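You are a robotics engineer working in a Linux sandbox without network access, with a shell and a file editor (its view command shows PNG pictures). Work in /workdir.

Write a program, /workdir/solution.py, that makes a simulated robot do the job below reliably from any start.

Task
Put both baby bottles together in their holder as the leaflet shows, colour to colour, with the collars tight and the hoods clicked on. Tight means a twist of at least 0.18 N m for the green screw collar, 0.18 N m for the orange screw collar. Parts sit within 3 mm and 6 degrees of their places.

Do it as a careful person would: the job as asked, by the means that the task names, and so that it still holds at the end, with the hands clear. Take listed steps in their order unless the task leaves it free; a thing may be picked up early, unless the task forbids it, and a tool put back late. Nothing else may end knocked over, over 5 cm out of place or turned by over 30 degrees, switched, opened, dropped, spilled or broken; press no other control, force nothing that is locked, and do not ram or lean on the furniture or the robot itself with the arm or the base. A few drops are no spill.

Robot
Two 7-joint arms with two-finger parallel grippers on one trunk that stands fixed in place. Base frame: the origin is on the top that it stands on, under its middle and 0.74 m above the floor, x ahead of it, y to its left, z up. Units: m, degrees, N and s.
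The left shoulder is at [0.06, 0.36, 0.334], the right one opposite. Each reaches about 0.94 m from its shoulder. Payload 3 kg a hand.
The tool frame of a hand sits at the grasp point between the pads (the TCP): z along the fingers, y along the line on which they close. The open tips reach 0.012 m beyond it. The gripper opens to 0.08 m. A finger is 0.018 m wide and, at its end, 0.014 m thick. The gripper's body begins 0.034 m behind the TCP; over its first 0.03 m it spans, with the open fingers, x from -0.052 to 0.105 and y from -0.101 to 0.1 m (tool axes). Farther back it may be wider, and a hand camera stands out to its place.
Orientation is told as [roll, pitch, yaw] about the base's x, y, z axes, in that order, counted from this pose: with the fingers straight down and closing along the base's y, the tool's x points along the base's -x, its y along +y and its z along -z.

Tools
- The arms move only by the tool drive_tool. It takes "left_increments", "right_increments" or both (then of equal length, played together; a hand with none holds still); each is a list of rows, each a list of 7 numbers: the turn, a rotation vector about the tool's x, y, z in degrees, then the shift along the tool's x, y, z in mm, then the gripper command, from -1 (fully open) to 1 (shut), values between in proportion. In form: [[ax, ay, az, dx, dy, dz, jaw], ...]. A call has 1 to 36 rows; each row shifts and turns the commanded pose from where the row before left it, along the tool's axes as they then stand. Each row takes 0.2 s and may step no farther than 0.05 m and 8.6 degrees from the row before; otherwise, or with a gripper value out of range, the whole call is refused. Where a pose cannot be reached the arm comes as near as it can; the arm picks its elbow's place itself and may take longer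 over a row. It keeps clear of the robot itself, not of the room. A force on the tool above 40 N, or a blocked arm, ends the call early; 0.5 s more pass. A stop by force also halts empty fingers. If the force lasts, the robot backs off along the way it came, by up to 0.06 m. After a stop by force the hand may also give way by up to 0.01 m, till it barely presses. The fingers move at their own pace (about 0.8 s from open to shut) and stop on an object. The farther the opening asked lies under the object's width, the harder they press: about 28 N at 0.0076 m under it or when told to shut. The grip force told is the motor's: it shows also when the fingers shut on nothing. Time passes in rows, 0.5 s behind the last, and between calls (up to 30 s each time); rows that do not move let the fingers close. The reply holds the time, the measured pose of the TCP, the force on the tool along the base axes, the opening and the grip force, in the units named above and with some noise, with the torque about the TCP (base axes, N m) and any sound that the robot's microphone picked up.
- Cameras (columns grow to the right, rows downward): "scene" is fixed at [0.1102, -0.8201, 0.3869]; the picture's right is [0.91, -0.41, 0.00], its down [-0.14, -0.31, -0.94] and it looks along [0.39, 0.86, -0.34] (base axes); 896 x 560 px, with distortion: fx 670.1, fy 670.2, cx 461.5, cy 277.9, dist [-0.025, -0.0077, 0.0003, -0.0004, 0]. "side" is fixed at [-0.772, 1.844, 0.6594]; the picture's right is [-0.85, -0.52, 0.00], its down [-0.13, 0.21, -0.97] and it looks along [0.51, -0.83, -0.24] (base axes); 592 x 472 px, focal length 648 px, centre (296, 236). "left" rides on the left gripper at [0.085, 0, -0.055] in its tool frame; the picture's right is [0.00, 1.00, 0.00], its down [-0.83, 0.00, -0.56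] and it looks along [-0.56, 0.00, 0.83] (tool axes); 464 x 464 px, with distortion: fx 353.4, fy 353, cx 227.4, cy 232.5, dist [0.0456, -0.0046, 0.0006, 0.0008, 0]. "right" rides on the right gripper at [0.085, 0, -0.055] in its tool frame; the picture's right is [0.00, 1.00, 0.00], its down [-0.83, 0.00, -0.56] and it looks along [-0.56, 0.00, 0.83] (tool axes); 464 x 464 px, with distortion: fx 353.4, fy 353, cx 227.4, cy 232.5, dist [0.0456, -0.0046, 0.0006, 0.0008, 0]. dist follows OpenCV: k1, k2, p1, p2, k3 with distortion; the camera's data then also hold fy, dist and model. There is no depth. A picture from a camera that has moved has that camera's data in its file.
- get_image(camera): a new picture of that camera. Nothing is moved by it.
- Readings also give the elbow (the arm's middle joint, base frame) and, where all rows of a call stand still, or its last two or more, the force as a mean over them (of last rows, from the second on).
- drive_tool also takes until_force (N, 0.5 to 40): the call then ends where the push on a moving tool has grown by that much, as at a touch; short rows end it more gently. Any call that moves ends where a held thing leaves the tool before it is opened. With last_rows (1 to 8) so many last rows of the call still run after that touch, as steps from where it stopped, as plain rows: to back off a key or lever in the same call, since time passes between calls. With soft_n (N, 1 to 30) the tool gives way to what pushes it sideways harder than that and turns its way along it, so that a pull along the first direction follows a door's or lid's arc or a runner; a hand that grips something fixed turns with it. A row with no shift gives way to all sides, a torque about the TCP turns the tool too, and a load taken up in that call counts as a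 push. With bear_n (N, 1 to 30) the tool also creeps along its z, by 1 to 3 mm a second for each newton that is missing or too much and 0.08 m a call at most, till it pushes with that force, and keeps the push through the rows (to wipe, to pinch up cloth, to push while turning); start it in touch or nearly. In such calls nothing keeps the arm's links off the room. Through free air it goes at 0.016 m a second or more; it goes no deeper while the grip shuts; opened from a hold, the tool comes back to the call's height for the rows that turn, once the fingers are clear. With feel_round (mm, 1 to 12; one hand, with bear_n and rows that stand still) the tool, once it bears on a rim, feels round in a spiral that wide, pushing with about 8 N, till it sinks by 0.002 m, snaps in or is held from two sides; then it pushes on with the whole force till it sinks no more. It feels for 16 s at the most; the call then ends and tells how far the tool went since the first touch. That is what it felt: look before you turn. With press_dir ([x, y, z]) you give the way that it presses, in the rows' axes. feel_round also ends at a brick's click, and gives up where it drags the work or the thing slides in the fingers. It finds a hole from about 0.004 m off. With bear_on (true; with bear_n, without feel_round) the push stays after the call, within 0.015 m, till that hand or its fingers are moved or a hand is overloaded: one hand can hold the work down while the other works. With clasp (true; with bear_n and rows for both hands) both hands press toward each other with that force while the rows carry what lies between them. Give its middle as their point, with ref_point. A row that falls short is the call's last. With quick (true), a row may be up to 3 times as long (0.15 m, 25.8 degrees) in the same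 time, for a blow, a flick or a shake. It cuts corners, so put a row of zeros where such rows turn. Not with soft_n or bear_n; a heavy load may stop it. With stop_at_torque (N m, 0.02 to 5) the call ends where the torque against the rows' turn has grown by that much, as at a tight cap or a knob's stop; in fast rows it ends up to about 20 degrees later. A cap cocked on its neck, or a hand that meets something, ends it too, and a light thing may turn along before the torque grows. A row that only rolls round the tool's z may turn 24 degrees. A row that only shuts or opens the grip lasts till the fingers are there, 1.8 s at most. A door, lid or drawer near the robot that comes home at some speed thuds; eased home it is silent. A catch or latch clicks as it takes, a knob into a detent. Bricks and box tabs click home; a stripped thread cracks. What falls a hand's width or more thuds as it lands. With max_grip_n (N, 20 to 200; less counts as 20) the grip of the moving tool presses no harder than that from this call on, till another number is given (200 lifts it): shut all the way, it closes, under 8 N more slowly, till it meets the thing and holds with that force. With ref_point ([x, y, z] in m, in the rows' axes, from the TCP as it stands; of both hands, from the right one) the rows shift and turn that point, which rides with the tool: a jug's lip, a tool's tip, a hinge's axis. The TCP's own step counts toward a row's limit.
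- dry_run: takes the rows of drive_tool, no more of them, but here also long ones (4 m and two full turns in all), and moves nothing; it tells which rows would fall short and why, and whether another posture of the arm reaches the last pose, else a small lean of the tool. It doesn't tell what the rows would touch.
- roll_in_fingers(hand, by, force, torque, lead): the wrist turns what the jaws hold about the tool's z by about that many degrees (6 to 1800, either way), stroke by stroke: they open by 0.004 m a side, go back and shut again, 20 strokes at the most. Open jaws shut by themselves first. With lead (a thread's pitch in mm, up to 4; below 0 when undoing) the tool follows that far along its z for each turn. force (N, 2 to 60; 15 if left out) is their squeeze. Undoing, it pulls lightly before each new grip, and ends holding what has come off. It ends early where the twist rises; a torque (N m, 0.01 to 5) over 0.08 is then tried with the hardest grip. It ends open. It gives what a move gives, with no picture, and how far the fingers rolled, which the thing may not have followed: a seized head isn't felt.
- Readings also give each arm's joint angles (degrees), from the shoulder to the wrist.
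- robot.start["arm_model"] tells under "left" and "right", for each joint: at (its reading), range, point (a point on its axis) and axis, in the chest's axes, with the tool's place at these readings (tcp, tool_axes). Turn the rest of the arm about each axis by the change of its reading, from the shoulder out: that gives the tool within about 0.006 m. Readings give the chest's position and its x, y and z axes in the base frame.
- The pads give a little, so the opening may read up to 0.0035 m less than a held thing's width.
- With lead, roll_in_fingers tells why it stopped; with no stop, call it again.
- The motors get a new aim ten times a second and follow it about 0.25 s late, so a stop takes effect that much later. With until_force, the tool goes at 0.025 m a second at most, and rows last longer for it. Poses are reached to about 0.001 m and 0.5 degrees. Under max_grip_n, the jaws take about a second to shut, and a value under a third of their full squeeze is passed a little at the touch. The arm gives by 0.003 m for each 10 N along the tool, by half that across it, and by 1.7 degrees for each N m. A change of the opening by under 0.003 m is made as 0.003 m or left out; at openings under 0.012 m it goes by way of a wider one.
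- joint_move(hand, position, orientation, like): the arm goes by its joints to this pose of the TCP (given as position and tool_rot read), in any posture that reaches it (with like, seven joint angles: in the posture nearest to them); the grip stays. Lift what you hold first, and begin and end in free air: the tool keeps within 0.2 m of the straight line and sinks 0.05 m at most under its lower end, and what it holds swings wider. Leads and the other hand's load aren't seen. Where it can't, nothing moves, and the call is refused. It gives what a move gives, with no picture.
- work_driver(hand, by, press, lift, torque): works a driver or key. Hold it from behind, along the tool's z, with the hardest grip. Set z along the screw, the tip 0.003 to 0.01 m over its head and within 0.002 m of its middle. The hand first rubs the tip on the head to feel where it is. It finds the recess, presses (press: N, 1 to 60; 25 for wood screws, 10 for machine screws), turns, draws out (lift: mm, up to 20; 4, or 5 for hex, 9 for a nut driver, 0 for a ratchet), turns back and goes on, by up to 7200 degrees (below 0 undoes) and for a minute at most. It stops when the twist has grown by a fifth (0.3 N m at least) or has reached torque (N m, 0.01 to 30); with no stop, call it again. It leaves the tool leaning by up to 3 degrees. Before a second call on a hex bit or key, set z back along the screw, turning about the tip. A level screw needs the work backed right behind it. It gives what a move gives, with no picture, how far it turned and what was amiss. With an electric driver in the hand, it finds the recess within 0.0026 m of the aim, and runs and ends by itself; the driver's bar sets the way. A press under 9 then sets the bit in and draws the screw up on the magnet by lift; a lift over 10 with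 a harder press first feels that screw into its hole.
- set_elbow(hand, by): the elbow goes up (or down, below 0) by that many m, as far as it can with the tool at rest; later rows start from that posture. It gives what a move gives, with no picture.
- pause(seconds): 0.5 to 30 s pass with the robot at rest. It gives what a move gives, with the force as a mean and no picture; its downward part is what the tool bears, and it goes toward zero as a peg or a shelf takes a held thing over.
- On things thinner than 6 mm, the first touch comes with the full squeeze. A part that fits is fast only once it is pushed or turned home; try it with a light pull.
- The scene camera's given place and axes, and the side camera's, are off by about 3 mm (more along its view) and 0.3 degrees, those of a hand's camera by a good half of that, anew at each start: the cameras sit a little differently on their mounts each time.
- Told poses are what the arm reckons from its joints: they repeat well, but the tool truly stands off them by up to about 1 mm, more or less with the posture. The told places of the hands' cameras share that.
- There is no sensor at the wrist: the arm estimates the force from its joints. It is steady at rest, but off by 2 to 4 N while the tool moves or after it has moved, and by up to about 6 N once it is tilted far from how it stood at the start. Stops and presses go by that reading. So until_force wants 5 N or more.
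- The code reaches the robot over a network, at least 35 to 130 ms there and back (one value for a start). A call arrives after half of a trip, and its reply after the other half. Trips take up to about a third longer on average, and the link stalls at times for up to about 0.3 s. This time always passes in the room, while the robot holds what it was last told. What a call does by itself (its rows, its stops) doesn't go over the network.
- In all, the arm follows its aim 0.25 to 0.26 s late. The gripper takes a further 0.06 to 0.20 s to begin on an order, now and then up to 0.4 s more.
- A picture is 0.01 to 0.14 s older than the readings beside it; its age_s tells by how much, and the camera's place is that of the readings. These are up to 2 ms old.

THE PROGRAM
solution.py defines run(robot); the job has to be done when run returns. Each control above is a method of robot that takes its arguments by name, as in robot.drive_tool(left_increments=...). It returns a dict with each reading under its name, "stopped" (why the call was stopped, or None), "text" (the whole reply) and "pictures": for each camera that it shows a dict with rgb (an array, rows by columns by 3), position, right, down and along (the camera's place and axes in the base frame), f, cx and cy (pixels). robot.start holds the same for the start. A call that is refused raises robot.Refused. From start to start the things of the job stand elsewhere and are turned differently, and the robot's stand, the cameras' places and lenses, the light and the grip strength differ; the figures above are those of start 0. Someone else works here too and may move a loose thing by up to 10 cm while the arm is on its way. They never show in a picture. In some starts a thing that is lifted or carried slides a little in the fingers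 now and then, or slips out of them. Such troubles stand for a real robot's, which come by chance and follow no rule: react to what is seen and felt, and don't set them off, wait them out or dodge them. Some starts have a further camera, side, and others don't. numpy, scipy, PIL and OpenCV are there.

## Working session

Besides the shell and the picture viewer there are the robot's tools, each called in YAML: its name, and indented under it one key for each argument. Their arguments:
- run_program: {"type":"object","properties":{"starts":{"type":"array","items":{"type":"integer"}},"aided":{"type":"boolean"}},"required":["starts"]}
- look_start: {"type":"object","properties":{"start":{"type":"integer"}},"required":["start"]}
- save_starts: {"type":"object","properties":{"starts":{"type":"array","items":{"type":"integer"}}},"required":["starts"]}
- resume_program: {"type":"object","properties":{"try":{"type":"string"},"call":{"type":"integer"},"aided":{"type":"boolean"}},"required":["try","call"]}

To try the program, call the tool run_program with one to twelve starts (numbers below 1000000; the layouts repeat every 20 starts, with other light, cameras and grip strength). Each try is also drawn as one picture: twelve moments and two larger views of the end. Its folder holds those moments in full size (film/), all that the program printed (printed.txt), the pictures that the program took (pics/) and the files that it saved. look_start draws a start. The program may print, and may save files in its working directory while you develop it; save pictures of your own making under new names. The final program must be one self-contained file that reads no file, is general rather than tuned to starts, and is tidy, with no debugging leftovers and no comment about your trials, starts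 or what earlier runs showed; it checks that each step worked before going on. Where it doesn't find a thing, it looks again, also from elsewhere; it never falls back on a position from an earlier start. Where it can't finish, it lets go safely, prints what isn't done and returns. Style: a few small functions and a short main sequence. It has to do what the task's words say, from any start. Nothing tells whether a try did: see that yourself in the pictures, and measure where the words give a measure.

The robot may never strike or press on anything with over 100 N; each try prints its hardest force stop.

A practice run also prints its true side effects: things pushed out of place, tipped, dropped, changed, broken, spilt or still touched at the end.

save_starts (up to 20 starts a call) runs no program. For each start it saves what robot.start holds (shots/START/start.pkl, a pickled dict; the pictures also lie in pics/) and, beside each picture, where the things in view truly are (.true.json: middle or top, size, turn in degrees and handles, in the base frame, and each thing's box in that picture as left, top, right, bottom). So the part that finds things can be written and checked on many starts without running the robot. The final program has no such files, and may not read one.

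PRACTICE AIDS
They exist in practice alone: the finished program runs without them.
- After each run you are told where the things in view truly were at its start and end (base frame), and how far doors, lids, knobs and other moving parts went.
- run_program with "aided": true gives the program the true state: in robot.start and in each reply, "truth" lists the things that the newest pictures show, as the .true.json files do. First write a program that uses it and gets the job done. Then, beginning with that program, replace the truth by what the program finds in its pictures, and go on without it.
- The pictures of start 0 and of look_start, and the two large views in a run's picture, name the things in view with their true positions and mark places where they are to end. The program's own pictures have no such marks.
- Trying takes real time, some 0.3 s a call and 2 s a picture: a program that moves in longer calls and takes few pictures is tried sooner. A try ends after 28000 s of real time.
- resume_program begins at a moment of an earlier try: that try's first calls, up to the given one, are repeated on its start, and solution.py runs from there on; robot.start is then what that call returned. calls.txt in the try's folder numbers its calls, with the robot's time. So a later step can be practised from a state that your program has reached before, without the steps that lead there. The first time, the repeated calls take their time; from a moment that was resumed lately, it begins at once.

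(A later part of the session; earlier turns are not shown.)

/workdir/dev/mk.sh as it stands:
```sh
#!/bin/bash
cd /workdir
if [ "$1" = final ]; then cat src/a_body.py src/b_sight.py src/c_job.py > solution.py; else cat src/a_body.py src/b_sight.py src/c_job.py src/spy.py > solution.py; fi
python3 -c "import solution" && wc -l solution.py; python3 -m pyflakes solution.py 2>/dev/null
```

```bash
cd /workdir; cat src/c_job.py
```

```text
# ---------------------------------------------------------------- the parts and what is known of them

# profile: radius and height (mm); tint: none for the bottle's own colour; sure: the least match that counts;
# grasp: the grasp point's height above the foot; opening, width: the jaws before and on the part;
# leans: those that the hand may take; seat: the foot's height on the stack; fall: how far above that it is let go;
# slack: how much earlier it may touch.
Kind = namedtuple('Kind', 'profile tint sure grasp opening width leans seat fall slack')
KINDS = {
    'bottle': Kind([(0, 0), (24.5, 0), (26, 1.5), (26, 88), (19, 102.5), (19, 116), (16.8, 116), (16.8, 102), (21, 86), (21, 3), (0, 3)],
                   None, 0.36, 0.086, 0.072, 0.051, (0, 10), 0.009, 0.0, 0.006),
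    'tube': Kind([(0, 0), (3.8, 0), (3.8, 68.5), (15.7, 82.5), (15.7, 88.5), (19, 88.5), (19, 90.5), (7, 90.5), (7, 102.5), (5.2, 104), (0, 104)],
                 'blue', 0.3, 0.1045, 0.036, 0.013, (0, 10), 0.0375, 0.0, 0.005),
    'ring': Kind([(8.3, 0), (19, 0), (19, 4.5), (8.3, 4.5)],
                 'white', 0.48, 0.0095, 0.056, 0.0373, (0, 10), 0.1283, 0.004, 0.004),
    'teat': Kind([(0, 0), (19, 0), (19, 2), (13.5, 2), (13.8, 9), (12.8, 16), (9.2, 22), (5.5, 28), (5.5, 34), (3.4, 37), (0, 38)],
                 'amber', 0.4, 0.02, 0.05, 0.021, (0, 30, 45), 0.133, 0.0095, 0.005),
    'collar': Kind([(21, 0), (26, 0), (26, 15), (23.5, 15), (22, 25), (14.2, 25), (14.2, 23), (21, 22)],
                   None, 0.46, 0.021, 0.07, 0.051, (0, 30, 45), 0.1195, 0.0, 0.015),
    'hood': Kind([(0, 0), (27, 0), (27, 23.5), (24, 37), (15.7, 48.6), (0, 48.6)],
                 None, 0.46, 0.024, 0.072, 0.0535, (0, 30, 45), 0.1285, 0.0, 0.006),
}
SOLIDS = {name: Solid(kind.profile) for name, kind in KINDS.items()}
CUP = [(0, 8.6), (0, 7), (30.8, 7), (30.8, 8.6), (31.5, 40), (28.6, 40), (27.5, 8.6)]
COLOURS = ('green', 'orange')
CUP_SPACING, TRAY_FLOOR, RING_POST, PLATE = 0.11, 0.004, 0.013, 0.009
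TIGHT_SEAT, CLICKED_SEAT, TIGHT_TWIST = 0.112, 0.1275, 0.18


def posts_of(profile, foot):
    return [(foot[0], foot[1], radius / 1000, foot[2] + height / 1000) for radius, height in profile if radius]


class Job:
    """What is known of the room. A part is a colour and the name of a kind; a stack is a cup with what is in it."""

    def __init__(self, robot):
        self.arms = [Arm(robot, 'left'), Arm(robot, 'right')]
        self.hands, self.loose, self.cups, self.trays, self.ring_posts = {}, {}, {}, [], []
        self.fitted = {colour: {} for colour in COLOURS}
        self.fixtures = [(0, 0, 0.06, 1.0)]

    def other(self, arm):
        return self.arms[arm is self.arms[0]]

    def profiles(self, colour):
        return [np.array(CUP)] + [np.add(KINDS[name].profile, (0, z * 1000)) for name, z in self.fitted[colour].items()]

    def top(self, colour):
        return np.vstack(self.profiles(colour))[:, 1].max() / 1000

    def things(self, *but):
        """Loose parts and stacks as posts, but for the parts and the colours' stacks named."""
        posts = [posts_of(KINDS[part[1]].profile, foot) for part, foot in self.loose.items() if part not in but]
        posts += [posts_of(np.vstack(self.profiles(colour)), cup) for colour, cup in self.cups.items() if colour not in but]
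        return sum(posts, [])

    def ground(self, xy):
        if min(apart(xy, point) for point in np.linspace(*self.cups.values())) < 0.046:
            return PLATE
        return TRAY_FLOOR * any((np.abs(axes @ (xy - middle)[:2]) < [0.14, 0.15]).all() for middle, axes in self.trays)

    def way(self, arm, goal, hang=FINGERTIP):
        """The way to the goal over all that stands near it, for a hand with so much hanging under its grasp point."""
        here = arm.pose
        if apart(here.place, goal.place) < 0.008 and abs(here.yaw - goal.yaw) + abs(here.lean - goal.lean) < 5:
            return [goal]
        line = np.linspace(here.place, goal.place, 12)
        tops = [top for x, y, _, top in self.things() if np.hypot(line[:, 0] - x, line[:, 1] - y).min() < 0.13]
        height = max(tops, default=0.04) + hang + 0.02
        return [raised(pose, max(height, pose.place[2])) for pose in (here, goal)] + [goal]


def best_pose(job, arm, place, leans, opening, but, way):
    """The pose at that place, nearest to the arm's natural one, that is clear and in reach along its way."""
    natural, posts, options = arm.natural_yaw(place), job.things(*but) + job.fixtures, []
    for lean in leans:
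        for turn in range(-100, 101, 10):
            pose = Pose(place, natural + turn, lean)
            stretch = apart(place - axes_of(pose.yaw, lean)[:, 2] * 0.19, arm.shoulder)
            gap = clearance(pose, opening, posts)
            if stretch > 0.26 and gap > 0.001:
                options.append((abs(turn) / 100 + lean / 50 + 40 * max(0, 0.32 - stretch) + 300 * max(0, 0.015 - gap), pose))
    for _, pose in sorted(options, key=lambda option: option[0])[:25]:
        if arm.reaches(*way(pose)):
            return pose
    raise Setback('no clear way for the hand')


# ---------------------------------------------------------------- finding things

def overviews(job, arm, *targets):
    """Pictures from well above each target and then from around the first, each with the spot it is aimed at."""
    for target in [*targets, *(targets[0] + heading(turn) * 0.12 for turn in (180, 90, -90, 0))]:
        for yaw in (0, -45 * arm.side):
            way = job.way(arm, view_pose(at(target, 0), 0.42, yaw, 30), 0.12 if arm.load else FINGERTIP)
            if way[-1].place[0] < 0.56 and arm.reaches(*way):
                arm.move(*way)
                yield arm.look(), at(target, 0)
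                break


def convincing(seen, part, share=1.0):
    kind = KINDS[part[1]]
    return seen.score > kind.sure * share and tinted(seen, kind.tint or part[0]) > 0.5


def spot_part(job, picture, part, near, reach):
    """Where the part stands within reach of that place, if it is seen there."""
    taken = [foot for other, foot in job.loose.items() if other != part] + list(job.cups.values()) * bool(near[2] < 0.03)
    for seen in search(picture, SOLIDS[part[1]], near, reach):
        if convincing(seen, part) and all(apart(seen.foot, foot) > 0.025 for foot in taken):
            return seen.foot


def spot_stacks(job, picture, colour, near, reach):
    """Where that colour's stack may stand within reach of that place, best first."""
    for seen in search(picture, Solid(*job.profiles(colour)), near, reach):
        if seen.score > 0.3 and tinted(seen, colour) > 0.12 and (colour == 'green' or tinted(seen, 'green') < 0.12):
            yield seen


def find_stacks(job, arm, near):
    """Looks for both stacks from above; gives the picture that showed them."""
    for picture, middle in overviews(job, arm, near):
        first, second = (list(spot_stacks(job, picture, colour, middle, 0.2)) for colour in COLOURS)
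        pairs = [(a, b) for a in first for b in second if abs(apart(a.foot, b.foot) - CUP_SPACING) < 0.008]
        if pairs:
            best = max(pairs, key=lambda pair: pair[0].score + pair[1].score)
            job.cups = {colour: seen.foot for colour, seen in zip(COLOURS, best)}
            return picture
    raise Trouble('the holder is not to be seen')


def see_stack(job, arm, picture, colour):
    """Notes where the stack's top is; if the stack has gone from its place, finds it and asks for a new try."""
    for seen in search(picture, Solid(*job.profiles(colour)), job.cups[colour], 0)[:1]:
        if seen.score > 0.28 and apart(seen.foot, job.cups[colour]) < 0.012:
            job.cups[colour] = fit(picture, Solid(*job.profiles(colour), shown=1), seen.foot, (0.001, 0.001, 0), pull=0.004).foot
            return job.cups[colour]
    find_stacks(job, arm, job.cups[colour])
    raise Setback('the bottle was not where it had been')


def find_part(job, arm, part, near):
    """Looks for a part from above, first near that place and then all over the table."""
    for picture, middle in overviews(job, arm, near, *(middle for middle, _ in job.trays), np.mean(list(job.cups.values()), axis=0)):
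        for level in (TRAY_FLOOR, RING_POST) if part[1] == 'ring' else (TRAY_FLOOR,):
            foot = spot_part(job, picture, part, at(middle, level), 0.22)
            if foot is not None:
                on_post = part[1] == 'ring' and any(apart(foot, post) < 0.006 for post in job.ring_posts)
                job.loose[part] = at(foot, RING_POST if on_post else job.ground(foot))
                return
    raise Trouble(f'the {" ".join(part)} is not to be seen standing anywhere')


def set_up_camera(job, arm):
    """Finds the holder, and from it the camera's white and how it sits on the hand; gives the view from above."""
    above = find_stacks(job, arm, np.array([0.36, 0.0, 0.0]))
    cups, pictures = list(job.cups.values()), [above]
    plate = np.vstack([cup + around(0.04, np.arange(24) * np.pi / 12, PLATE) for cup in cups])
    colours = sample(above.rgb, above.pixels(plate)[None])[0] * arm.white
    white = np.median(colours[colours.min(axis=1) >= np.median(colours.min(axis=1))], axis=0)
    for turn in (-90, 0, 90):
        pose = Pose(at(np.mean(cups, axis=0), 0.2), arm.natural_yaw(cups[0] / 2 + cups[1] / 2) + turn, 0)
        arm.move(pose)
        arm.move(pose)
        pictures.append(arm.look())
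    mount, cups, agreeing = calibrate(pictures, Solid(CUP), cups)
    if agreeing < 5:
        raise Setback('the views of the holder do not agree')
    above.rgb *= np.float32(arm.white * white.mean() / white)
    arm.mount, arm.white, job.cups = mount, white / white.mean(), dict(zip(COLOURS, cups))
    return above


def note_leaflet(job, picture):
    """The leaflet leans away from where the table's colour gives way to paper."""
    xs = np.arange(max(cup[0] for cup in job.cups.values()) + 0.02, 0.68, 0.002)
    rows = np.stack(np.meshgrid(xs, np.arange(-0.1, 0.1, 0.005), [0.0], indexing='ij'), -1)[:, :, 0]
    depth = np.percentile(hue_and_depth(sample(picture.rgb, picture.pixels(rows)))[1].reshape(len(xs), -1), 75, axis=1)
    foot = xs[8 + np.argmax(np.convolve(depth, [-1] * 8 + [1] * 8, 'valid'))]
    job.fixtures += [(foot + 0.015 + 0.72 * z, y, 0.02, z + 0.02) for y in np.arange(-0.24, 0.25, 0.02) for z in np.arange(0, 0.26, 0.02)]


def note_tray(job, socket, post):
    """A tray's rim, from the socket of its tube and the post of its ring."""
    across = (socket - post)[:2] / apart(socket, post)
    axes = np.array([np.array([across[1], -across[0]]) * np.sign(across[1]), across])
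    middle, ticks = at(socket[:2] - axes[0] * 0.06, 0), np.linspace(-1, 1, 37)
    rim = np.vstack([np.c_[ticks * 0 + side, ticks] for side in (1, -1)] + [np.c_[ticks, ticks * 0 + side] for side in (1, -1)])
    job.fixtures += [(*xy, 0.005, 0.016) for xy in middle[:2] + rim * [0.137, 0.147] @ axes]
    job.fixtures += [(*socket[:2], 0.009, 0.044), (*post[:2], 0.007, 0.0175)]
    job.trays.append((middle, axes))
    job.ring_posts.append(post)


def find_set(job, arm):
    """Finds the six parts of the bottle on that arm's side."""
    found = {}
    for picture, middle in overviews(job, arm, np.array([0.37, arm.side * 0.35, 0.0])):
        finds = [(seen, name) for name in KINDS if name not in found
                 for seen in search(picture, SOLIDS[name], at(middle, RING_POST if name == 'ring' else TRAY_FLOOR), 0.22)
                 if seen.foot[1] * arm.side > 0.1 and any(convincing(seen, (colour, name)) for colour in COLOURS)]
        for seen, name in sorted(finds, key=lambda find: KINDS[find[1]].sure - find[0].score):
            taken = [(other.foot, 0.03) for other in found.values()] + [(cup, 0.05) for cup in job.cups.values()]
            if name not in found and all(apart(seen.foot, foot) > gap for foot, gap in taken):
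                found[name] = seen
        if len(found) == len(KINDS):
            colour = max(COLOURS, key=lambda colour: tinted(found['bottle'], colour))
            job.hands[colour] = arm
            job.loose.update({(colour, name): seen.foot for name, seen in found.items()})
            return note_tray(job, found['tube'].foot, found['ring'].foot)
    raise Trouble(f'not to be seen on the {arm.name}: {", ".join(name for name in KINDS if name not in found)}')


def survey(job):
    for arm in job.arms:
        arm.park()
    for arm in job.arms:
        above = persist(job, arm, set_up_camera)
        find_set(job, arm)
        arm.park()
    note_leaflet(job, above)
    if len(job.hands) < len(COLOURS):
        raise Trouble('there is not one set of each colour')


# ---------------------------------------------------------------- putting a part on

def fetch(job, arm, part):
    """Comes down on the part by steps, looking at each, and grips it."""
    kind, length = KINDS[part[1]], SOLIDS[part[1]].length
    if part not in job.loose:
        find_part(job, arm, part, arm.place)
    foot = job.loose[part]
    grasp = max(kind.grasp, job.ground(foot) + FINGERTIP + 0.001 - foot[2])
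    hover = lambda pose: raised(pose, max(foot[2] + length + 0.045, 0.09))
    pose = best_pose(job, arm, foot + UP * grasp, kind.leans, kind.opening, [part] if foot[2] < 0.03 else [part, part[0]],
                     lambda pose: job.way(arm, hover(pose)) + [pose])
    arm.set_jaws(kind.opening)
    arm.move(*job.way(arm, hover(pose)))
    for height, reach, leeway in ((length + 0.022, 0.12, 0.005), (grasp, 0, 0.002), (None, 0, 0.002)):
        picture = arm.look()
        seen = spot_part(job, picture, part, foot, reach)
        if seen is None and reach:
            find_part(job, arm, part, foot)
        elif seen is not None:
            job.loose[part] = seen
        if seen is None or apart(seen, foot) > leeway:
            raise Setback('the part was not where it had been')
        foot = seen
        if height and not arm.move(pose._replace(place=foot + UP * height), step=0.01, until_force=10):
            raise Setback('the fingers met something')
    width = arm.grip(kind.width - 0.0025 if part[1] == 'hood' else 0, max_grip_n=20 if part[1] == 'teat' else 200)
    if abs(width - kind.width) > (0.008 if part[1] == 'teat' else 0.004) or arm.read('grip_force') < 5:
        arm.grip(kind.opening)
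        raise Setback('the grip missed')
    arm.load = Load(part, (foot - picture.tool) @ arm.axes * [1, 0, 1], pose.lean, arm.pose)
    del job.loose[part]
    arm.move(shifted(arm.pose, UP * 0.05), step=0.015)


def see_load(arm, picture):
    """From the grasp point to the held part's foot, as the picture shows it; the part is then masked."""
    name = arm.load.part[1]
    foot, play = picture.tool + arm.axes @ arm.load.hang, 0.0003 if name == 'bottle' else 0.0008
    seen = fit(picture, SOLIDS[name], foot, (play, play, 0.003), tilt=play * 2500 * (name != 'bottle'), pull=0.006)
    if seen.score > KINDS[name].sure:
        foot = seen.foot
    turns = np.arange(16) * np.pi / 8
    picture.cover(foot + np.vstack([around(radius + 0.002, turns, height) for radius, height in SOLIDS[name].profiles[0]]))
    return foot - picture.tool


def peek_shift(kind, lean, gap):
    """How far ahead the hand must be for its camera to see past the held part to a target so far below."""
    behind, _, height = axes_of(180, lean) @ CAMERA_AT + UP * kind.grasp
    radius, spread = max(radius for radius, height in kind.profile if height < 3) / 1000, 1 + gap / height
    return max(behind + 0.038 - (behind - radius) * spread, behind - 0.4 * height * spread)


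def carry(job, arm):
    """Takes the held part over its stack; gives the pose for each height of the part's foot."""
    colour, name = arm.load.part
    kind, hang = KINDS[name], -(axes_of(0, arm.load.lean) @ arm.load.hang)[2]
    level = max(job.top(colour) + 0.03, max(map(job.top, COLOURS)) + 0.018)
    shift = peek_shift(kind, arm.load.lean, level - job.top(colour) + 0.01)
    peek = lambda pose: shifted(raised(pose, level + hang), heading(pose.yaw) * shift)
    way = lambda pose: job.way(arm, peek(pose), max(hang, FINGERTIP))
    pose = best_pose(job, arm, at(job.cups[colour], kind.seat + kind.fall + hang), [arm.load.lean], kind.width + 0.012, [colour],
                     lambda pose: way(pose) + [raised(pose, level + hang), pose])
    arm.move(*way(pose), step=0.025)
    picture = arm.look()
    offset = see_load(arm, picture)
    target = see_stack(job, arm, picture, colour)
    aim = lambda z: pose._replace(place=at(target, z) - offset)
    arm.move(aim(level), step=0.02)
    return aim


def lower(job, arm, aim):
    """Lowers the held part to its seat and lets go of it."""
    colour, name = part = arm.load.part
    kind, top = KINDS[name], job.top(colour)
    arm.settle(aim(top + 0.008))
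    if name != 'bottle' and top > kind.seat + 0.03 and arm.move(aim(kind.seat + 0.022), step=0.005, until_force=9):
        arm.settle(aim(kind.seat + 0.022))
    arm.move(aim(kind.seat + kind.fall - 0.0005), step=0.005, until_force=9)
    if arm.place[2] > aim(kind.seat + kind.fall + kind.slack).place[2]:
        raise Setback('the part does not go down to its seat')
    arm.load = None
    arm.grip(0.032 if name == 'teat' else kind.width + 0.008, max_grip_n=200)
    job.fitted[colour][name] = kind.seat
    arm.move(raised(arm.pose, job.top(colour) + 0.018), step=0.012)
    arm.set_jaws(FULL_OPENING)
    arm.move(raised(arm.pose, job.top(colour) + 0.045))


def see_seated(job, arm, part):
    """Whether the top part of a stack sits at its height, level and in line; looks from two sides before it says no."""
    (colour, name), profiles = part, job.profiles(part[0])
    seat = job.fitted[colour][name]
    solid = Solid(*(profile - (0, seat * 1000) for profile in profiles[-2:]), shown=1)
    for turn in (0, 60):
        if turn:
            pose = arm.pose
            arm.move(pose._replace(yaw=pose.yaw + np.copysign(turn, arm.natural_yaw(pose.place) - pose.yaw)))
        picture = arm.look()
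        below = fit(picture, Solid(*profiles), job.cups[colour], (0.002, 0.002, 0)).foot
        seen = fit(picture, solid, at(below, seat), (0.0012, 0.0012, 0.003), tilt=2.5, pull=0.004)
        if convincing(seen, part, 0.85) and abs(seen.foot[2] - seat) < (0.005 if name == 'teat' else 0.003) \
                and seen.axis[2] > np.cos(np.radians(5)) and apart(seen.foot, below) < 0.004:
            job.cups[colour] = at(seen.foot, 0)
            return True
    return False


def put_on(job, arm, part):
    if not arm.load:
        fetch(job, arm, part)
    lower(job, arm, carry(job, arm))
    if not see_seated(job, arm, part):
        del job.fitted[part[0]][part[1]]
        raise Setback('the part does not sit right')


# ---------------------------------------------------------------- tightening and clicking

def plan_hold(job, colour):
    """The arm that can hold the bottle from the side, and its way there from above."""
    cup, posts, options = job.cups[colour], job.things(colour) + job.fixtures, []
    for arm in job.arms:
        for turn in range(65, 181, 5):
            yaw = -arm.side * turn
            pose = Pose(at(cup, 0.09) - axes_of(yaw, -65)[:, 2] * 0.007, yaw, -65)
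            back = shifted(pose, -heading(yaw) * 0.02)
            gap = min(clearance(pose, 0.075, posts), clearance(back, 0.075, posts))
            if gap > 0.002:
                way = [Pose(at(cup, 0.26), yaw, 0), raised(back, 0.27), raised(back, 0.19), back, pose]
                options.append((abs(turn - 105) / 20000 - min(gap, 0.02), arm, way))
    for _, arm, way in sorted(options, key=lambda option: option[0]):
        if arm.reaches(*way):
            return arm, way
    raise Setback('no way to hold the bottle')


def twist(turner, holder, start):
    """Turns the collar stroke by stroke until both hands feel that it is tight."""
    twists, free = [], [0.0]
    for _ in range(32):
        before = turner.reply[f'{holder.name}_torque'][2]
        turner.drive([STILL + [1]] + [[0, 0, 15, 0, 0, 0.2, 1]] * 4, max_grip_n=28)
        own, held = turner.read('torque')[2], before - turner.reply[f'{holder.name}_torque'][2]
        down = turner.read('width') < 0.049
        twists.append(down * (own - np.median(free) + held) / 2)
        free += [own] * (not down)
        if any(np.sum(twists[-count:]) > TIGHT_TWIST * count + 0.22 for count in (1, 2, 3, 4)):
            return
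        turner.drive([STILL + [turner.jaw]] + [[0, 0, -20, 0, 0, -0.8 / 3, turner.jaw]] * 3)
        if np.linalg.norm(turner.place - start.place) > 0.0012:
            turner.settle(start)
    raise Setback('the collar does not get tight')


def screw_down(job, turner, holder, colour, yaw):
    turner.set_jaws(0.06)
    turner.move(*job.way(turner, Pose(at(job.cups[colour], 0.215), yaw, 0), 0.07))
    try:
        start = Pose(at(see_stack(job, turner, turner.look(), colour), 0.141), yaw, 0)
        turner.settle(raised(start, 0.185))
        if not turner.move(start, step=0.005, until_force=12):
            raise Setback('the fingers met something')
        twist(turner, holder, start)
    finally:
        turner.grip(0.06, max_grip_n=200)
        turner.move(raised(turner.pose, 0.22), step=0.02)
        turner.park()


def tighten(job, _, part):
    """One hand holds the bottle while the other screws the collar down."""
    colour = part[0]
    for arm in job.arms:
        arm.park()
    holder, way = plan_hold(job, colour)
    planned, turner = job.cups[colour], job.other(holder)
    holder.set_jaws(0.075)
    holder.move(way[0])
    cup = see_stack(job, holder, holder.look(), colour)
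    way = [shifted(pose, cup - planned) for pose in way]
    holder.move(*way[1:3])
    try:
        if not (holder.move(way[3], step=0.01, until_force=12) and holder.move(way[4], step=0.005, until_force=12)):
            raise Setback('the holding hand met something')
        if abs(holder.grip(0, max_grip_n=200) - KINDS['bottle'].width) > 0.004:
            raise Setback('the grip missed the bottle')
        screw_down(job, turner, holder, colour, way[4].yaw + 180 * holder.side + 30)
    finally:
        holder.grip(0.06)
        holder.grip(0.075)
        holder.move(shifted(holder.pose, way[3].place - way[4].place), step=0.01)
        holder.move(way[1], step=0.03)
        holder.move(way[0], Pose(at(cup, 0.215), holder.natural_yaw(cup), 0))
    job.fitted[colour]['collar'] = TIGHT_SEAT
    down = see_seated(job, holder, part)
    holder.park()
    if not down:
        raise Setback('the collar is not down')


def click(job, arm, part):
    """Presses the hood down with shut fingers, harder each time, until it is heard to snap."""
    colour = part[0]
    top = job.top(colour) + FINGERTIP
    pose = best_pose(job, arm, at(job.cups[colour], top), (0, 10, 20), 0, [colour], lambda pose: [raised(pose, top + 0.04), pose])
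    arm.set_jaws(0)
    arm.move(*job.way(arm, raised(pose, top + 0.04)))
    for force in (27, 32, 36):
        arm.settle(raised(pose, top + 0.008))
        arm.move(raised(pose, top - 0.015), step=0.002, until_force=force)
        if 'snap' in arm.heard:
            break
    arm.move(raised(pose, top + 0.035))
    arm.grip(FULL_OPENING)
    job.fitted[colour]['hood'] = CLICKED_SEAT
    if not see_seated(job, arm, part) or 'snap' not in arm.heard:
        raise Setback('the hood has not clicked on')


# ---------------------------------------------------------------- the job

Load = namedtuple('Load', 'part hang lean taken')
STEPS = [(put_on, 'bottle'), (put_on, 'tube'), (put_on, 'ring'), (put_on, 'teat'), (put_on, 'collar'), (tighten, 'collar'),
         (put_on, 'hood'), (click, 'hood')]


def back_off(job, arm):
    """Straight up out of whatever the hand is in."""
    hang = np.linalg.norm(arm.load.hang) if arm.load else FINGERTIP
    near = [top for x, y, _, top in job.things() if apart((x, y), arm.place) < 0.04]
    arm.move(raised(arm.pose, max(arm.place[2], max(near, default=0.05) + hang + 0.025)), step=0.015)


def persist(job, arm, step, *arguments):
    """Does a step, trying it again after setbacks."""
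    for tries_left in reversed(range(10)):
        try:
            return step(job, arm, *arguments)
        except Setback:
            with suppress(Setback):
                back_off(job, arm)
            if not tries_left:
                raise


def let_go(job, arm):
    """Puts back what the hand holds and takes the hand away."""
    if arm.load:
        taken, hang = arm.load.taken, np.linalg.norm(arm.load.hang)
        arm.move(*job.way(arm, shifted(taken, UP * 0.05), hang))
        arm.move(taken, step=0.005, until_force=9)
        arm.load = None
        arm.grip(arm.read('width') + 0.012)
    arm.park()


def run(robot):
    job = Job(robot)
    todo = [(step, (colour, name)) for step, name in STEPS for colour in COLOURS]
    try:
        survey(job)
        while todo:
            step, part = todo[0]
            arm = job.hands[part[0]]
            if step is put_on:
                arm.heard = ''
            persist(job, arm, step, part)
            arm.park()
            todo.pop(0)
    except (Trouble, robot.Refused) as trouble:
        for arm in job.arms:
            with suppress(Trouble, robot.Refused):
                let_go(job, arm)
        print(f'Stopped: {trouble}. Not done:', '; '.join(f'{step.__name__.replace("_", " ")} {" ".join(part)}' for step, part in todo))
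```

```bash
cd /workdir; cat src/spy.py
```

```text
# ================================================================ practice only
import pickle as _pickle, time as _time
NAMES = {'bottle': 'baby bottle', 'tube': 'vent tube', 'ring': 'vent ring', 'teat': 'bottle teat', 'collar': 'screw collar', 'hood': 'teat hood'}
_SPY = []
_say = print


def print(*a):
    with open('notes.txt', 'a') as f:
        _say(*a, file=f)


def note(*what):
    spy = _SPY[0]
    print('%d t%.0f' % (spy.calls, spy.t), *[np.round(w, 4) if isinstance(w, np.ndarray) else w for w in what])


def _kind(t):
    n = t['name']
    for k, v in NAMES.items():
        if n.endswith(v):
            return k
    return 'holder' if 'holder' in n else n.split()[0] + 'tray' if 'bottle tray' in n else None


class Spy:
    def __init__(self, robot):
        self._r, self.start, self.Refused = robot, robot.start, robot.Refused
        self.calls, self.t, self.last, self.log, self.label, self.known, self.rel = 0, 0, robot.start, [], None, {}, {}
        self.wall, self.quiet = [], ()
        _SPY[:] = [self]
        self.track(robot.start)

    def __getattr__(self, name):
        def call(**kw):
            w0 = _time.time()
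            r = getattr(self._r, name)(**kw)
            self.wall.append((name, w0, _time.time() - w0, r.get('t', self.t) - self.t))
            self.calls += 1
            if 'left_position' in r:
                self.last, self.t = r, r['t']
            if r.get('stopped') and 'until_force' not in kw or 'left the tool' in str(r.get('stopped')):
                print('%d   stop:' % self.calls, r['stopped'][:90])
            if r.get('heard'):
                print('%d   heard:' % self.calls, r['heard'])
            self.track(r)
            if name == 'get_image':
                pic = r['pictures'][kw['camera']]
                self.log.append(dict(call=self.calls, label=self.label, camera=kw['camera'], pic={k: v for k, v in pic.items() if k != 'rgb'},
                                     truth={k: dict(v) for k, v in self.known.items()}, seen=list(self.seen),
                                     arm={k: v for k, v in self.last.items() if k.startswith(('left', 'right'))}))
            return r
        return call

    def track(self, r):
        self.seen = []
        for t in r.get('truth', []):
            k = _kind(t)
            if k is None:
                if 'leaflet' in t['name']:
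                    self.known['leaflet'] = t
                continue
            if k in NAMES:
                colour = t['name'].split()[0]
                if colour not in COLOURS:
                    olds = [(np.linalg.norm(np.subtract(self.known[c, k]['centre'], t['centre'])), c) for c in COLOURS if (c, k) in self.known]
                    colour = 'green' if t['centre'][1] > 0.03 else 'orange'
                    if len(olds) == 2 or (olds and (colour, k) in self.known):
                        colour = min(olds)[1]
                        for c, hand in COLOURS.items():
                            if self.rel.get(hand, (None,))[0] == (c, k) and np.linalg.norm(np.subtract(self.last[hand + '_position'], t['centre'])) < 0.08:
                                colour = c
                key = (colour, k)
            else:
                key = k
            old = self.known.get(key)
            self.known[key] = t
            self.seen.append(key)
            held = None
            for hand in ('left', 'right'):
                p = np.array(self.last[hand + '_position'])
                if k in NAMES and self.last[hand + '_grip_force'] > 3 and self.last[hand + '_width'] > 0.003 and apart(p, t['centre']) < 0.02 and abs(p[2] - t['centre'][2]) < 0.07 and (self.rel.get(hand, (key,))[0] == key):
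                    held = hand
                    A = Rotation.from_euler('xyz', self.last[hand + '_tool_rot'], degrees=True).as_matrix() @ axes_of(0, 0)
                    rel = A.T @ (np.array(t['centre']) - p) * 1000
                    was = self.rel.get(hand)
                    if was is None or np.linalg.norm(rel - was[1]) > 1.6 or abs(t['tilt'] - was[2]) > 2:
                        if was is not None:
                            print('%d   SLID' % self.calls, key, np.round(rel - was[1], 1), 'tilt', t['tilt'], 'z', p[2])
                        self.rel[hand] = (key, rel, t['tilt'])
            if not held and old and not (self.label and self.label[0] in ('lower', 'carry') and self.label[1] == key) and (np.linalg.norm(np.subtract(old['centre'], t['centre'])) > 0.004 or abs(old['tilt'] - t['tilt']) > 3):
                near = min(np.linalg.norm(np.subtract(self.last[h + '_position'], old['centre'])) for h in ('left', 'right'))
                print('%d   moved' % self.calls, key, old['centre'], '->', t['centre'], 'tilt', t['tilt'], 'hand at %.3f' % near)
        for hand in ('left', 'right'):
            if self.last[hand + '_grip_force'] < 3:
                self.rel.pop(hand, None)

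    def close(self):
        _pickle.dump(self.log, open('log.pkl', 'wb'))
        _pickle.dump(self.wall, open('wall.pkl', 'wb'))
        if self.known:
            self.get_image(camera='scene')
            for c in COLOURS:
                cup = true_cup(c)
                print('END', c, [(k, round(apart(self.known[c, k]['centre'], cup) * 1000), round(float(true_foot((c, k))[2] - _SEATS[k]) * 1000, 1), self.known[c, k]['tilt']) for k in NAMES if (c, k) in self.known])


_SEATS = {'bottle': 0.009, 'tube': 0.037, 'ring': 0.1275, 'teat': 0.132, 'collar': 0.112, 'hood': 0.1275}


def true_foot(part):
    t = _SPY[0].known[part]
    return at(t['centre'], t['centre'][2] - SOLIDS[part[1]].length / 2)


def true_cup(colour):
    h = _SPY[0].known['holder']
    return at(np.array(h['centre']) + heading(h['yaw']) * (0.055 if colour == 'orange' else -0.055), 0)


def _mm(v):
    return np.round(np.array(v) * 1000, 1)


def _wrap(name, after=None, label=None):
    inner = globals()[name]

    def outer(*a, **k):
        spy = _SPY[0]
        was = spy.label
        if label:
            spy.label = (name, label(*a))
        try:
            r = inner(*a, **k)
        except Trouble as t:
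            if not getattr(t, 'told', 0):
                t.told = 1
                note('!!', type(t).__name__, 'in', name, spy.label, str(t)[:80])
            raise
        finally:
            spy.label = was
        if after:
            try:
                after(r, *a)
            except Exception as x:
                note('(log)', name, repr(x))
        return r
    outer.__name__ = name
    globals()[name] = outer
    STEPS[:] = [(outer if s is inner else s, n) for s, n in STEPS]


_FITS = []
_fit = fit


def fit(*a, **k):
    _FITS[:] = _FITS[-3:] + [_fit(*a, **k)]
    return _FITS[-1]


def _has(part):
    return part in _SPY[0].known


def _seated(r, job, arm, part):
    s = _FITS[-1]
    note('seated' if r else '!! NOT seated', part, 'dz', _mm(s.foot[2] - job.fitted[part[0]][part[1]]), 'tilt %.1f' % np.degrees(np.arccos(s.axis[2])), 'off', _mm(apart(s.foot, _FITS[-2].foot)),
         'score %.2f tint %.2f' % (s.score, tinted(s, KINDS[part[1]].tint or part[0])), *(['err', _mm(s.foot - true_foot(part)), 'true tilt', _SPY[0].known[part]['tilt']] if _has(part) else []))


def _load(r, arm, picture):
    s, part = _FITS[-1], arm.load.part
    note(' load', part, 'slid', _mm(r - arm.axes @ arm.load.hang), 'tilt %.1f score %.2f' % (np.degrees(np.arccos(s.axis[2])), s.score), *(['err', _mm(picture.tool + r - true_foot(part))] if _has(part) else []))


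def _stack(r, job, arm, picture, colour):
    top = (colour, list(job.fitted[colour])[-1]) if job.fitted[colour] else None
    note(' stack', colour, 'score %.2f' % _FITS[-1].score, *(['err', _mm((r - (true_foot(top) if top else true_cup(colour)))[:2])] if _SPY[0].known else []))


_wrap('survey', lambda r, job: note('survey', [(_mm(a.mount[:3]), a.white.round(2)) for a in job.arms], 'leaflet', round(job.fixtures[-325][0] - 0.015, 3), *([round(_SPY[0].known['leaflet']['centre'][0] - 0.097, 3), 'worst', max(_mm(apart(f, true_foot(p))) for p, f in job.loose.items() if _has(p))] if _SPY[0].known else [])))
_wrap('set_up_camera', label=lambda *a: None)
_wrap('find_set', label=lambda *a: None)
_wrap('find_stacks', label=lambda *a: None)
_wrap('find_part', lambda r, job, arm, part, near: note('found again', part, job.loose[part]), lambda job, arm, part, near: part)
_wrap('fetch', lambda r, job, arm, part: note('fetched', part, 'w', arm.read('width'), 'hang', _mm(arm.load.hang), 'yaw', round(arm.load.taken.yaw), 'lean', arm.load.lean), lambda job, arm, part: part)
_wrap('carry', label=lambda job, arm: arm.load.part)
_wrap('see_load', _load)
_wrap('see_stack', _stack)
_wrap('lower', label=lambda job, arm, aim: arm.load.part)
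_wrap('see_seated', _seated, lambda job, arm, part: part)
_wrap('put_on', label=lambda job, arm, part: part)
_wrap('plan_hold', lambda r, job, colour: note('hold', r[0].name, r[1][0].yaw))
_wrap('tighten', label=lambda job, arm, part: part)
_wrap('click', label=lambda job, arm, part: part)
_wrap('twist')
_drive = Arm.drive


def _logged(self, rows, **o):
    spy = _SPY[0]
    other = 'left' if self.name == 'right' else 'right'
    before, p0 = self.reply[other + '_torque'][2], self.place
    r = _drive(self, rows, **o)
    if o.get('max_grip_n') == 28:
        k = spy.known.get(spy.label[1])
        note('  stroke w', self.read('width'), 'T %.2f H %.2f' % (self.read('torque')[2], before - self.reply[other + '_torque'][2]), 'F', self.read('ft_force'), 'd', _mm(self.place - p0), *([k['centre'][2], (k['yaw'] - spy.known[spy.label[1][0], 'bottle']['yaw']) % 360, k['tilt']] if k else []))
    elif not r:
        note('  touch', self.place, self.read('ft_force'))
    return r


Arm.drive = _logged
_run = run


def run(robot):
    spy = Spy(robot)
    try:
        _run(spy)
    except Exception:
        import traceback
        print(traceback.format_exc())
        _say(traceback.format_exc()[-600:])
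    finally:
        spy.close()
        _say(''.join(l for l in open('notes.txt') if '!!' in l or 'Stopped' in l)[-700:])
```

```bash
cd /workdir; sed -i "s/for c, hand in COLOURS.items():/for c, hand in zip(COLOURS, ('left', 'right')):/" src/spy.py; dev/mk.sh
```

```text
1134 solution.py
```

run_program:
  starts: [13,14]
  aided: true

```text
start 13: the program ran to its end; ended at 384 s after 283 calls; force stops 0; side effects: none; picture: runs/024_start13/film.png
truly, at the start (base frame, m): twin bottle holder middle [0.34, -0.023, 0.019], turned -28.0 degrees; green baby bottle middle [0.426, 0.345, 0.062], turned -95.0 degrees; blue vent tube middle [0.418, 0.26, 0.056], turned -95.0 degrees; white vent ring middle [0.411, 0.176, 0.015], turned -95.0 degrees; baby bottle teat middle [0.296, 0.186, 0.023], turned -95.0 degrees; orange baby bottle middle [0.418, -0.445, 0.062], turned -88.0 degrees; blue vent tube middle [0.416, -0.36, 0.056], turned -88.0 degrees; white vent ring middle [0.413, -0.275, 0.015], turned -88.0 degrees; baby bottle teat middle [0.298, -0.279, 0.023], turned -88.0 degrees; green screw collar middle [0.304, 0.27, 0.017], turned -95.0 degrees; green teat hood middle [0.311, 0.355, 0.029], turned -95.0 degrees; orange screw collar middle [0.301, -0.364, 0.017], turned -88.0 degrees; orange teat hood middle [0.303, -0.449, 0.029], turned -88.0 degrees; baby bottle leaflet middle [0.629, -0.042, 0.133], turned -91.0 degrees; second bottle tray middle [0.356, -0.362, 0.022], turned -88.0 degrees; teal t-shirt middle [0.613, -0.46, 0.032], its own corners (two of the hem, then the upper outer ends) [[0.534, -0.465, 0.001], [0.606, -0.457, 0.001], [0.662, -0.559, 0.001], [0.558, -0.384, 0.001]], the middle of its top edge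 [0.697, -0.483, 0.005], 21% lying open
truly, at the end (base frame, m): twin bottle holder middle [0.34, -0.023, 0.019], turned -28.0 degrees; green baby bottle middle [0.29, 0.005, 0.067], turned -180.0 degrees; blue vent tube middle [0.291, 0.005, 0.089], turned -136.0 degrees; white vent ring middle [0.291, 0.005, 0.13], turned -94.0 degrees; baby bottle teat middle [0.29, 0.004, 0.151], turned -100.0 degrees; orange baby bottle middle [0.388, -0.05, 0.067], turned -31.0 degrees; blue vent tube middle [0.388, -0.051, 0.089], turned -44.0 degrees; white vent ring middle [0.388, -0.051, 0.13], turned -99.0 degrees; baby bottle teat middle [0.388, -0.05, 0.151], turned -94.0 degrees; green screw collar middle [0.29, 0.005, 0.132], turned -102.0 degrees; green teat hood middle [0.311, 0.355, 0.029], turned -95.0 degrees; orange screw collar middle [0.388, -0.05, 0.132], turned -83.0 degrees; orange teat hood middle [0.303, -0.449, 0.029], turned -88.0 degrees; second bottle tray middle [0.356, -0.362, 0.022], turned -88.0 degrees; first bottle tray middle [0.359, 0.266, 0.022], turned -95.0 degrees; teal t-shirt middle [0.613, -0.46, 0.032], its own corners (two of the hem, then the upper outer ends) [[0.534, -0.465, 0.001], [0.606, -0.457, 0.001], [0.662, -0.559, 0.001], [0.558, -0.384, 0.001]], the middle of its top edge [0.697, -0.483, 0.005], 21% lying open
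k in plan_hold ('tighten', ('green', 'collar')) no way to hold the bottle
273 t374 !! Setback in plan_hold ('tighten', ('green', 'collar')) no way to hold the bottle
275 t376 !! Setback in plan_hold ('tighten', ('green', 'collar')) no way to hold the bottle
277 t378 !! Setback in plan_hold ('tighten', ('green', 'collar')) no way to hold the bottle
279 t380 !! Setback in plan_hold ('tighten', ('green', 'collar')) no way to hold the bottle
281 t382 !! Setback in plan_hold ('tighten', ('green', 'collar')) no way to hold the bottle
Stopped: no way to hold the bottle. Not done: tighten green collar; tighten orange collar; put on green hood; put on orange hood; click green hood; click orange hood

start 14: the program ran to its end; ended at 512 s after 340 calls; force stops 0; side effects: none; picture: runs/024_start14/film.png
truly, at the start (base frame, m): twin bottle holder middle [0.372, 0.017, 0.019], turned -83.0 degrees; green baby bottle middle [0.357, 0.472, 0.062], turned -87.0 degrees; blue vent tube middle [0.362, 0.387, 0.056], turned -87.0 degrees; white vent ring middle [0.367, 0.302, 0.015], turned -87.0 degrees; baby bottle teat middle [0.252, 0.296, 0.023], turned -87.0 degrees; orange baby bottle middle [0.367, -0.367, 0.062], turned -89.0 degrees; blue vent tube middle [0.365, -0.282, 0.056], turned -89.0 degrees; white vent ring middle [0.363, -0.197, 0.015], turned -89.0 degrees; baby bottle teat middle [0.248, -0.2, 0.023], turned -89.0 degrees; green screw collar middle [0.247, 0.381, 0.017], turned -87.0 degrees; green teat hood middle [0.243, 0.466, 0.029], turned -87.0 degrees; orange screw collar middle [0.25, -0.285, 0.017], turned -89.0 degrees; orange teat hood middle [0.252, -0.37, 0.029], turned -89.0 degrees; baby bottle leaflet middle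 [0.577, 0.006, 0.133], turned -89.0 degrees; teal t-shirt middle [0.563, -0.361, 0.032], its own corners (two of the hem, then the upper outer ends) [[0.484, -0.365, 0.001], [0.556, -0.357, 0.001], [0.612, -0.459, 0.001], [0.508, -0.284, 0.001]], the middle of its top edge [0.647, -0.383, 0.005], 21% lying open; first bottle tray middle [0.302, 0.384, 0.022], turned -87.0 degrees
truly, at the end (base frame, m): twin bottle holder middle [0.371, 0.016, 0.019], turned -82.0 degrees; green baby bottle middle [0.364, 0.073, 0.067], turned -172.0 degrees; blue vent tube middle [0.364, 0.073, 0.089], turned -138.0 degrees; white vent ring middle [0.364, 0.073, 0.13], turned -85.0 degrees; baby bottle teat middle [0.365, 0.073, 0.151], turned -139.0 degrees; orange baby bottle middle [0.38, -0.039, 0.067], turned -12.0 degrees; blue vent tube middle [0.38, -0.039, 0.089], turned -58.0 degrees; white vent ring middle [0.38, -0.039, 0.13], turned -89.0 degrees; baby bottle teat middle [0.379, -0.04, 0.151], turned -90.0 degrees; green screw collar middle [0.364, 0.073, 0.125], turned 47.0 degrees; green teat hood middle [0.243, 0.466, 0.029], turned -87.0 degrees; orange screw collar middle [0.38, -0.039, 0.132], turned -134.0 degrees; orange teat hood middle [0.252, -0.37, 0.029], turned -89.0 degrees; first bottle tray middle [0.302, 0.384, 0.022], turned -87.0 degrees; teal t-shirt middle [0.563, -0.361, 0.032], its own corners (two of the hem, then the upper outer ends) [[0.484, -0.365, 0.001], [0.556, -0.357, 0.001], [0.612, -0.459, 0.001], [0.508, -0.284, 0.001]], the middle of its top edge [0.647, -0.383, 0.005], 21% lying open; second bottle tray middle [0.305, -0.284, 0.022], turned -89.0 degrees
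3 t499 !! Setback in plan_hold ('tighten', ('orange', 'collar')) no way to hold the bottle
334 t501 !! Setback in plan_hold ('tighten', ('orange', 'collar')) no way to hold the bottle
335 t503 !! Setback in plan_hold ('tighten', ('orange', 'collar')) no way to hold the bottle
336 t506 !! Setback in plan_hold ('tighten', ('orange', 'collar')) no way to hold the bottle
337 t508 !! Setback in plan_hold ('tighten', ('orange', 'collar')) no way to hold the bottle
338 t510 !! Setback in plan_hold ('tighten', ('orange', 'collar')) no way to hold the bottle
Stopped: no way to hold the bottle. Not done: tighten orange collar; put on green hood; put on orange hood; click green hood; click orange hood
```

```bash
cd /workdir; cat runs/024_start14/notes.txt | cut -c1-220 | head -120
```

```text
38 t68 survey [(array([-0.4,  1.2, -4.9]), array([1.05, 1.01, 0.94])), (array([-0.4, -0.7, -1.7]), array([1.07, 1.01, 0.92]))] leaflet 0.486 0.48 worst 1.5
47 t79 fetched ('green', 'bottle') w 0.0508 hang [-0.9 -0.  86.1] yaw 40 lean 0
51 t86  load ('green', 'bottle') slid [-0.1 -0.1  1.5] tilt 0.0 score 0.44 err [ 0.6 -0.8  0.8]
51 t86  stack green score 0.69 err [-0.6  1.4]
58 t95 seated ('green', 'bottle') dz -1.1 tilt 0.3 off 0.5 score 0.48 tint 0.79 err [-0.3  0.5 -1.1] true tilt 0
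68 t109 fetched ('orange', 'bottle') w 0.0507 hang [-15.8  -0.   84.5] yaw -31 lean 10
72 t115  load ('orange', 'bottle') slid [ 0.4 -0.3  0.9] tilt 0.0 score 0.38 err [1.9 1.4 0.6]
72 t115  stack orange score 0.68 err [ 1.3 -0.6]
77 t123   touch [ 0.3794 -0.0386  0.0949] [ 0.6 -0.8  0.6]
81 t127 seated ('orange', 'bottle') dz -0.8 tilt 0.4 off 0.6 score 0.49 tint 1.00 err [ 1.   0.2 -0.8] true tilt 0
91 t139 fetched ('green', 'tube') w 0.0117 hang [-18.    0.  102.7] yaw 5 lean 10
94 t144  load ('green', 'tube') slid [ 0.8 -0.3 -1.1] tilt 0.4 score 0.60 err [-0.  -0.7 -1.1]
94 t144  stack green score 0.40 err [-0.2 -0.2]
107 t160 seated ('green', 'tube') dz -0.3 tilt 1.0 off 1.7 score 0.64 tint 0.97 err [ 0.  -1.4  0.2] true tilt 0
117 t173 fetched ('orange', 'tube') w 0.0128 hang [1.000e-01 0.000e+00 1.043e+02] yaw 14 lean 0
120 t178  load ('orange', 'tube') slid [-0.3 -0.6  1.5] tilt 0.8 score 0.51 err [ 1.  -0.7  1.4]
120 t178  stack orange score 0.36 err [1.4 0.3]
131 t192 seated ('orange', 'tube') dz 0.3 tilt 0.4 off 0.6 score 0.53 tint 0.94 err [ 0.6 -0.4  0.8] true tilt 0
141 t206 fetched ('green', 'ring') w 0.0371 hang [-2.1  0.   9.1] yaw -50 lean 10
144 t211  load ('green', 'ring') slid [-0.  0.  0.] tilt 0.2 score 0.46 err [-0.3  0.5 -0.6]
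144 t211  stack green score 0.67 err [0.2 0.2]
153 t220 seated ('green', 'ring') dz 0.3 tilt 0.5 off 0.7 score 0.74 tint 1.00 err [-0.9  1.2  0.8] true tilt 0
163 t234 fetched ('orange', 'ring') w 0.0364 hang [-0.2  0.   9.7] yaw 48 lean 0
166 t238  load ('orange', 'ring') slid [-0. -0.  0.] tilt 0.7 score 0.40 err [ 1.4  0.1 -0.6]
166 t238  stack orange score 0.60 err [0.4 0.4]
173 t246 seated ('orange', 'ring') dz 0.3 tilt 0.6 off 0.4 score 0.70 tint 0.97 err [0.3 0.6 0.8] true tilt 0
183 t262 fetched ('green', 'teat') w 0.019 hang [-14.2  -0.   14.3] yaw 2 lean 45
186 t266  load ('green', 'teat') slid [-0. -0.  0.] tilt 1.4 score 0.29 err [-0.1 -0.8 -0.8]
186 t266  stack green score 0.79 err [ 0.2 -0.4]
195 t276 seated ('green', 'teat') dz 0.6 tilt 0.5 off 0.1 score 0.53 tint 1.00 err [ 0.  -0.4  1.6] true tilt 0
205 t292 fetched ('orange', 'teat') w 0.0189 hang [-10.2   0.   17.8] yaw 50 lean 30
208 t296  load ('orange', 'teat') slid [-0.  0. -0.] tilt 0.6 score 0.24 err [ 1.6  0.1 -0.4]
208 t296  stack orange score 0.77 err [0.9 1.3]
217 t306 seated ('orange', 'teat') dz 2.2 tilt 2.7 off 0.9 score 0.44 tint 0.96 err [-0.2 -0.6  3.2] true tilt 0
227 t320 fetched ('green', 'collar') w 0.0503 hang [-14.7  -0.   14.9] yaw -34 lean 45
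231 t326  load ('green', 'collar') slid [ 0.2  0.1 -1. ] tilt 0.4 score 0.51 err [ 0.4 -0.  -1. ]
231 t326  stack green score 0.37 err [ 0.3 -0.6]
244 t342 seated ('green', 'collar') dz -1.4 tilt 1.2 off 0.6 score 0.52 tint 0.86 err [ 1.  -1.  -1.4] true tilt 0
254 t356 fetched ('orange', 'collar') w 0.0507 hang [-15.2   0.   15.3] yaw 41 lean 45
258 t362  load ('orange', 'collar') slid [ 0.2  1.  -1.3] tilt 0.2 score 0.54 err [ 1.5  1.2 -1.2]
258 t362  stack orange score 0.45 err [1.9 0.1]
270 t376 seated ('orange', 'collar') dz -1.3 tilt 1.6 off 0.6 score 0.50 tint 1.00 err [ 1.3  0.2 -1.3] true tilt 0
272 t380 hold left -105
274 t384  stack green score 0.56 err [-0.4 -0.7]
280 t399  stack green score 0.56 err [0.3 0.5]
283 t406   stroke w 0.051 T -0.06 H -0.01 F [1.4 0.5 0. ] d [-0.4 -0.4 -0.4] 0.132 14.0 0
285 t410   stroke w 0.0503 T -0.05 H 0.03 F [-0.1 -0.4  1.6] d [-0.4  0.2 -0.1] 0.131 314.0 0
287 t413   stroke w 0.0505 T -0.01 H -0.08 F [ 1.1 -0.7 -0.1] d [-0.4 -0.1 -0.8] 0.131 254.0 0
289 t417   stroke w 0.051 T -0.17 H 0.21 F [-0.1 -1.7  1.2] d [-0.6 -0.3 -0.7] 0.13 194.0 0
294 t424   stroke w 0.0505 T -0.01 H -0.07 F [ 5.2 -1.2 -1.2] d [ 0.2 -0.4 -0.5] 0.13 134.0 0
296 t428   stroke w 0.0505 T -0.21 H -0.13 F [ 2.  -0.5  1. ] d [-0.1 -0.3 -0.4] 0.129 74.0 0
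298 t431   stroke w 0.0508 T -0.11 H -0.01 F [ 1.6  0.4 -1. ] d [ 0.3 -0.3 -0.5] 0.129 13.0 0
300 t435   stroke w 0.0505 T -0.05 H -0.11 F [ 1.   0.1 -0.7] d [ 0.4 -0.5 -0.5] 0.128 313.0 0
302 t439   stroke w 0.0503 T -0.22 H -0.13 F [-0.4 -1.7 -0.4] d [ 0.  -0.4 -0.5] 0.128 252.0 0
304 t443   stroke w 0.0459 T 0.04 H -0.06 F [ 2.1 -0.1  2.4] d [ 0.5 -0.1  0.5] 0.127 183.0 0
306 t447   stroke w 0.0459 T -0.18 H 0.01 F [ 1.9 -1.3  1.3] d [0.  0.1 0.2] 0.127 116.0 0
308 t451   stroke w 0.0464 T 0.03 H -0.02 F [ 0.5 -1.6 -0.9] d [ 0.1 -0.2 -0.5] 0.126 55.0 0
311 t456   stroke w 0.0462 T -0.05 H -0.06 F [-0.3 -2.3  1.7] d [ 0.8 -0.2 -0.1] 0.126 355.0 0
313 t460   stroke w 0.0459 T -0.08 H -0.04 F [ 0.   0.4 -1.5] d [ 0.  -0.5 -0.6] 0.125 295.0 0
315 t464   stroke w 0.0462 T -0.06 H 0.26 F [ 0.8 -0.5  2.8] d [ 0.2 -0.4 -0.4] 0.125 235.0 0
317 t468   stroke w 0.0462 T 0.22 H 0.38 F [ 0.5 -1.1 -0.1] d [ 0.  -0.1  0.3] 0.125 224.0 0
319   SLID ('green', 'bottle') [ 0.   0.6 -1.3] tilt 3 z 0.0942
319   moved ('green', 'ring') [0.363, 0.07, 0.13] -> [0.36, 0.066, 0.131] tilt 3 hand at 0.013
319   moved ('green', 'teat') [0.364, 0.07, 0.151] -> [0.36, 0.065, 0.152] tilt 3 hand at 0.010
319   moved ('green', 'collar') [0.363, 0.07, 0.125] -> [0.36, 0.067, 0.126] tilt 3 hand at 0.017
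319 t471   stroke w 0.0462 T 0.41 H 0.35 F [5.6 3.5 0.3] d [2.3 1.6 1.1] 0.126 220.0 3
320   moved ('green', 'teat') [0.36, 0.065, 0.152] -> [0.363, 0.068, 0.152] tilt 2 hand at 0.015
323   moved ('green', 'ring') [0.363, 0.069, 0.13] -> [0.364, 0.073, 0.13] tilt 0 hand at 0.037
323   moved ('green', 'teat') [0.363, 0.068, 0.152] -> [0.365, 0.073, 0.151] tilt 0 hand at 0.059
323   moved ('green', 'collar') [0.363, 0.069, 0.125] -> [0.364, 0.073, 0.125] tilt 0 hand at 0.032
328 t488 seated ('green', 'collar') dz -0.2 tilt 0.2 off 0.2 score 0.54 tint 0.81 err [ 0.4  0.  -0.7] true tilt 0
329 t491 !! Setback in plan_hold ('tighten', ('orange', 'collar')) no way to hold the bottle
330 t493 !! Setback in plan_hold ('tighten', ('orange', 'collar')) no way to hold the bottle
331 t495 !! Setback in plan_hold ('tighten', ('orange', 'collar')) no way to hold the bottle
332 t497 !! Setback in plan_hold ('tighten', ('orange', 'collar')) no way to hold the bottle
333 t499 !! Setback in plan_hold ('tighten', ('orange', 'collar')) no way to hold the bottle
334 t501 !! Setback in plan_hold ('tighten', ('orange', 'collar')) no way to hold the bottle
335 t503 !! Setback in plan_hold ('tighten', ('orange', 'collar')) no way to hold the bottle
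336 t506 !! Setback in plan_hold ('tighten', ('orange', 'collar')) no way to hold the bottle
337 t508 !! Setback in plan_hold ('tighten', ('orange', 'collar')) no way to hold the bottle
338 t510 !! Setback in plan_hold ('tighten', ('orange', 'collar')) no way to hold the bottle
Stopped: no way to hold the bottle. Not done: tighten orange collar; put on green hood; put on orange hood; click green hood; click orange hood
END green [('bottle', 3, 0.0, 0), ('tube', 3, 0.0, 0), ('ring', 3, 0.3, 0), ('teat', 3, 0.0, 0), ('collar', 3, 0.5, 0), ('hood', 413, -122.8, 0)]
END orange [('bottle', 1, 0.0, 0), ('tube', 1, 0.0, 0), ('ring', 1, 0.3, 0), ('teat', 2, 0.0, 0), ('collar', 1, 7.5, 0), ('hood', 355, -122.8, 0)]
```

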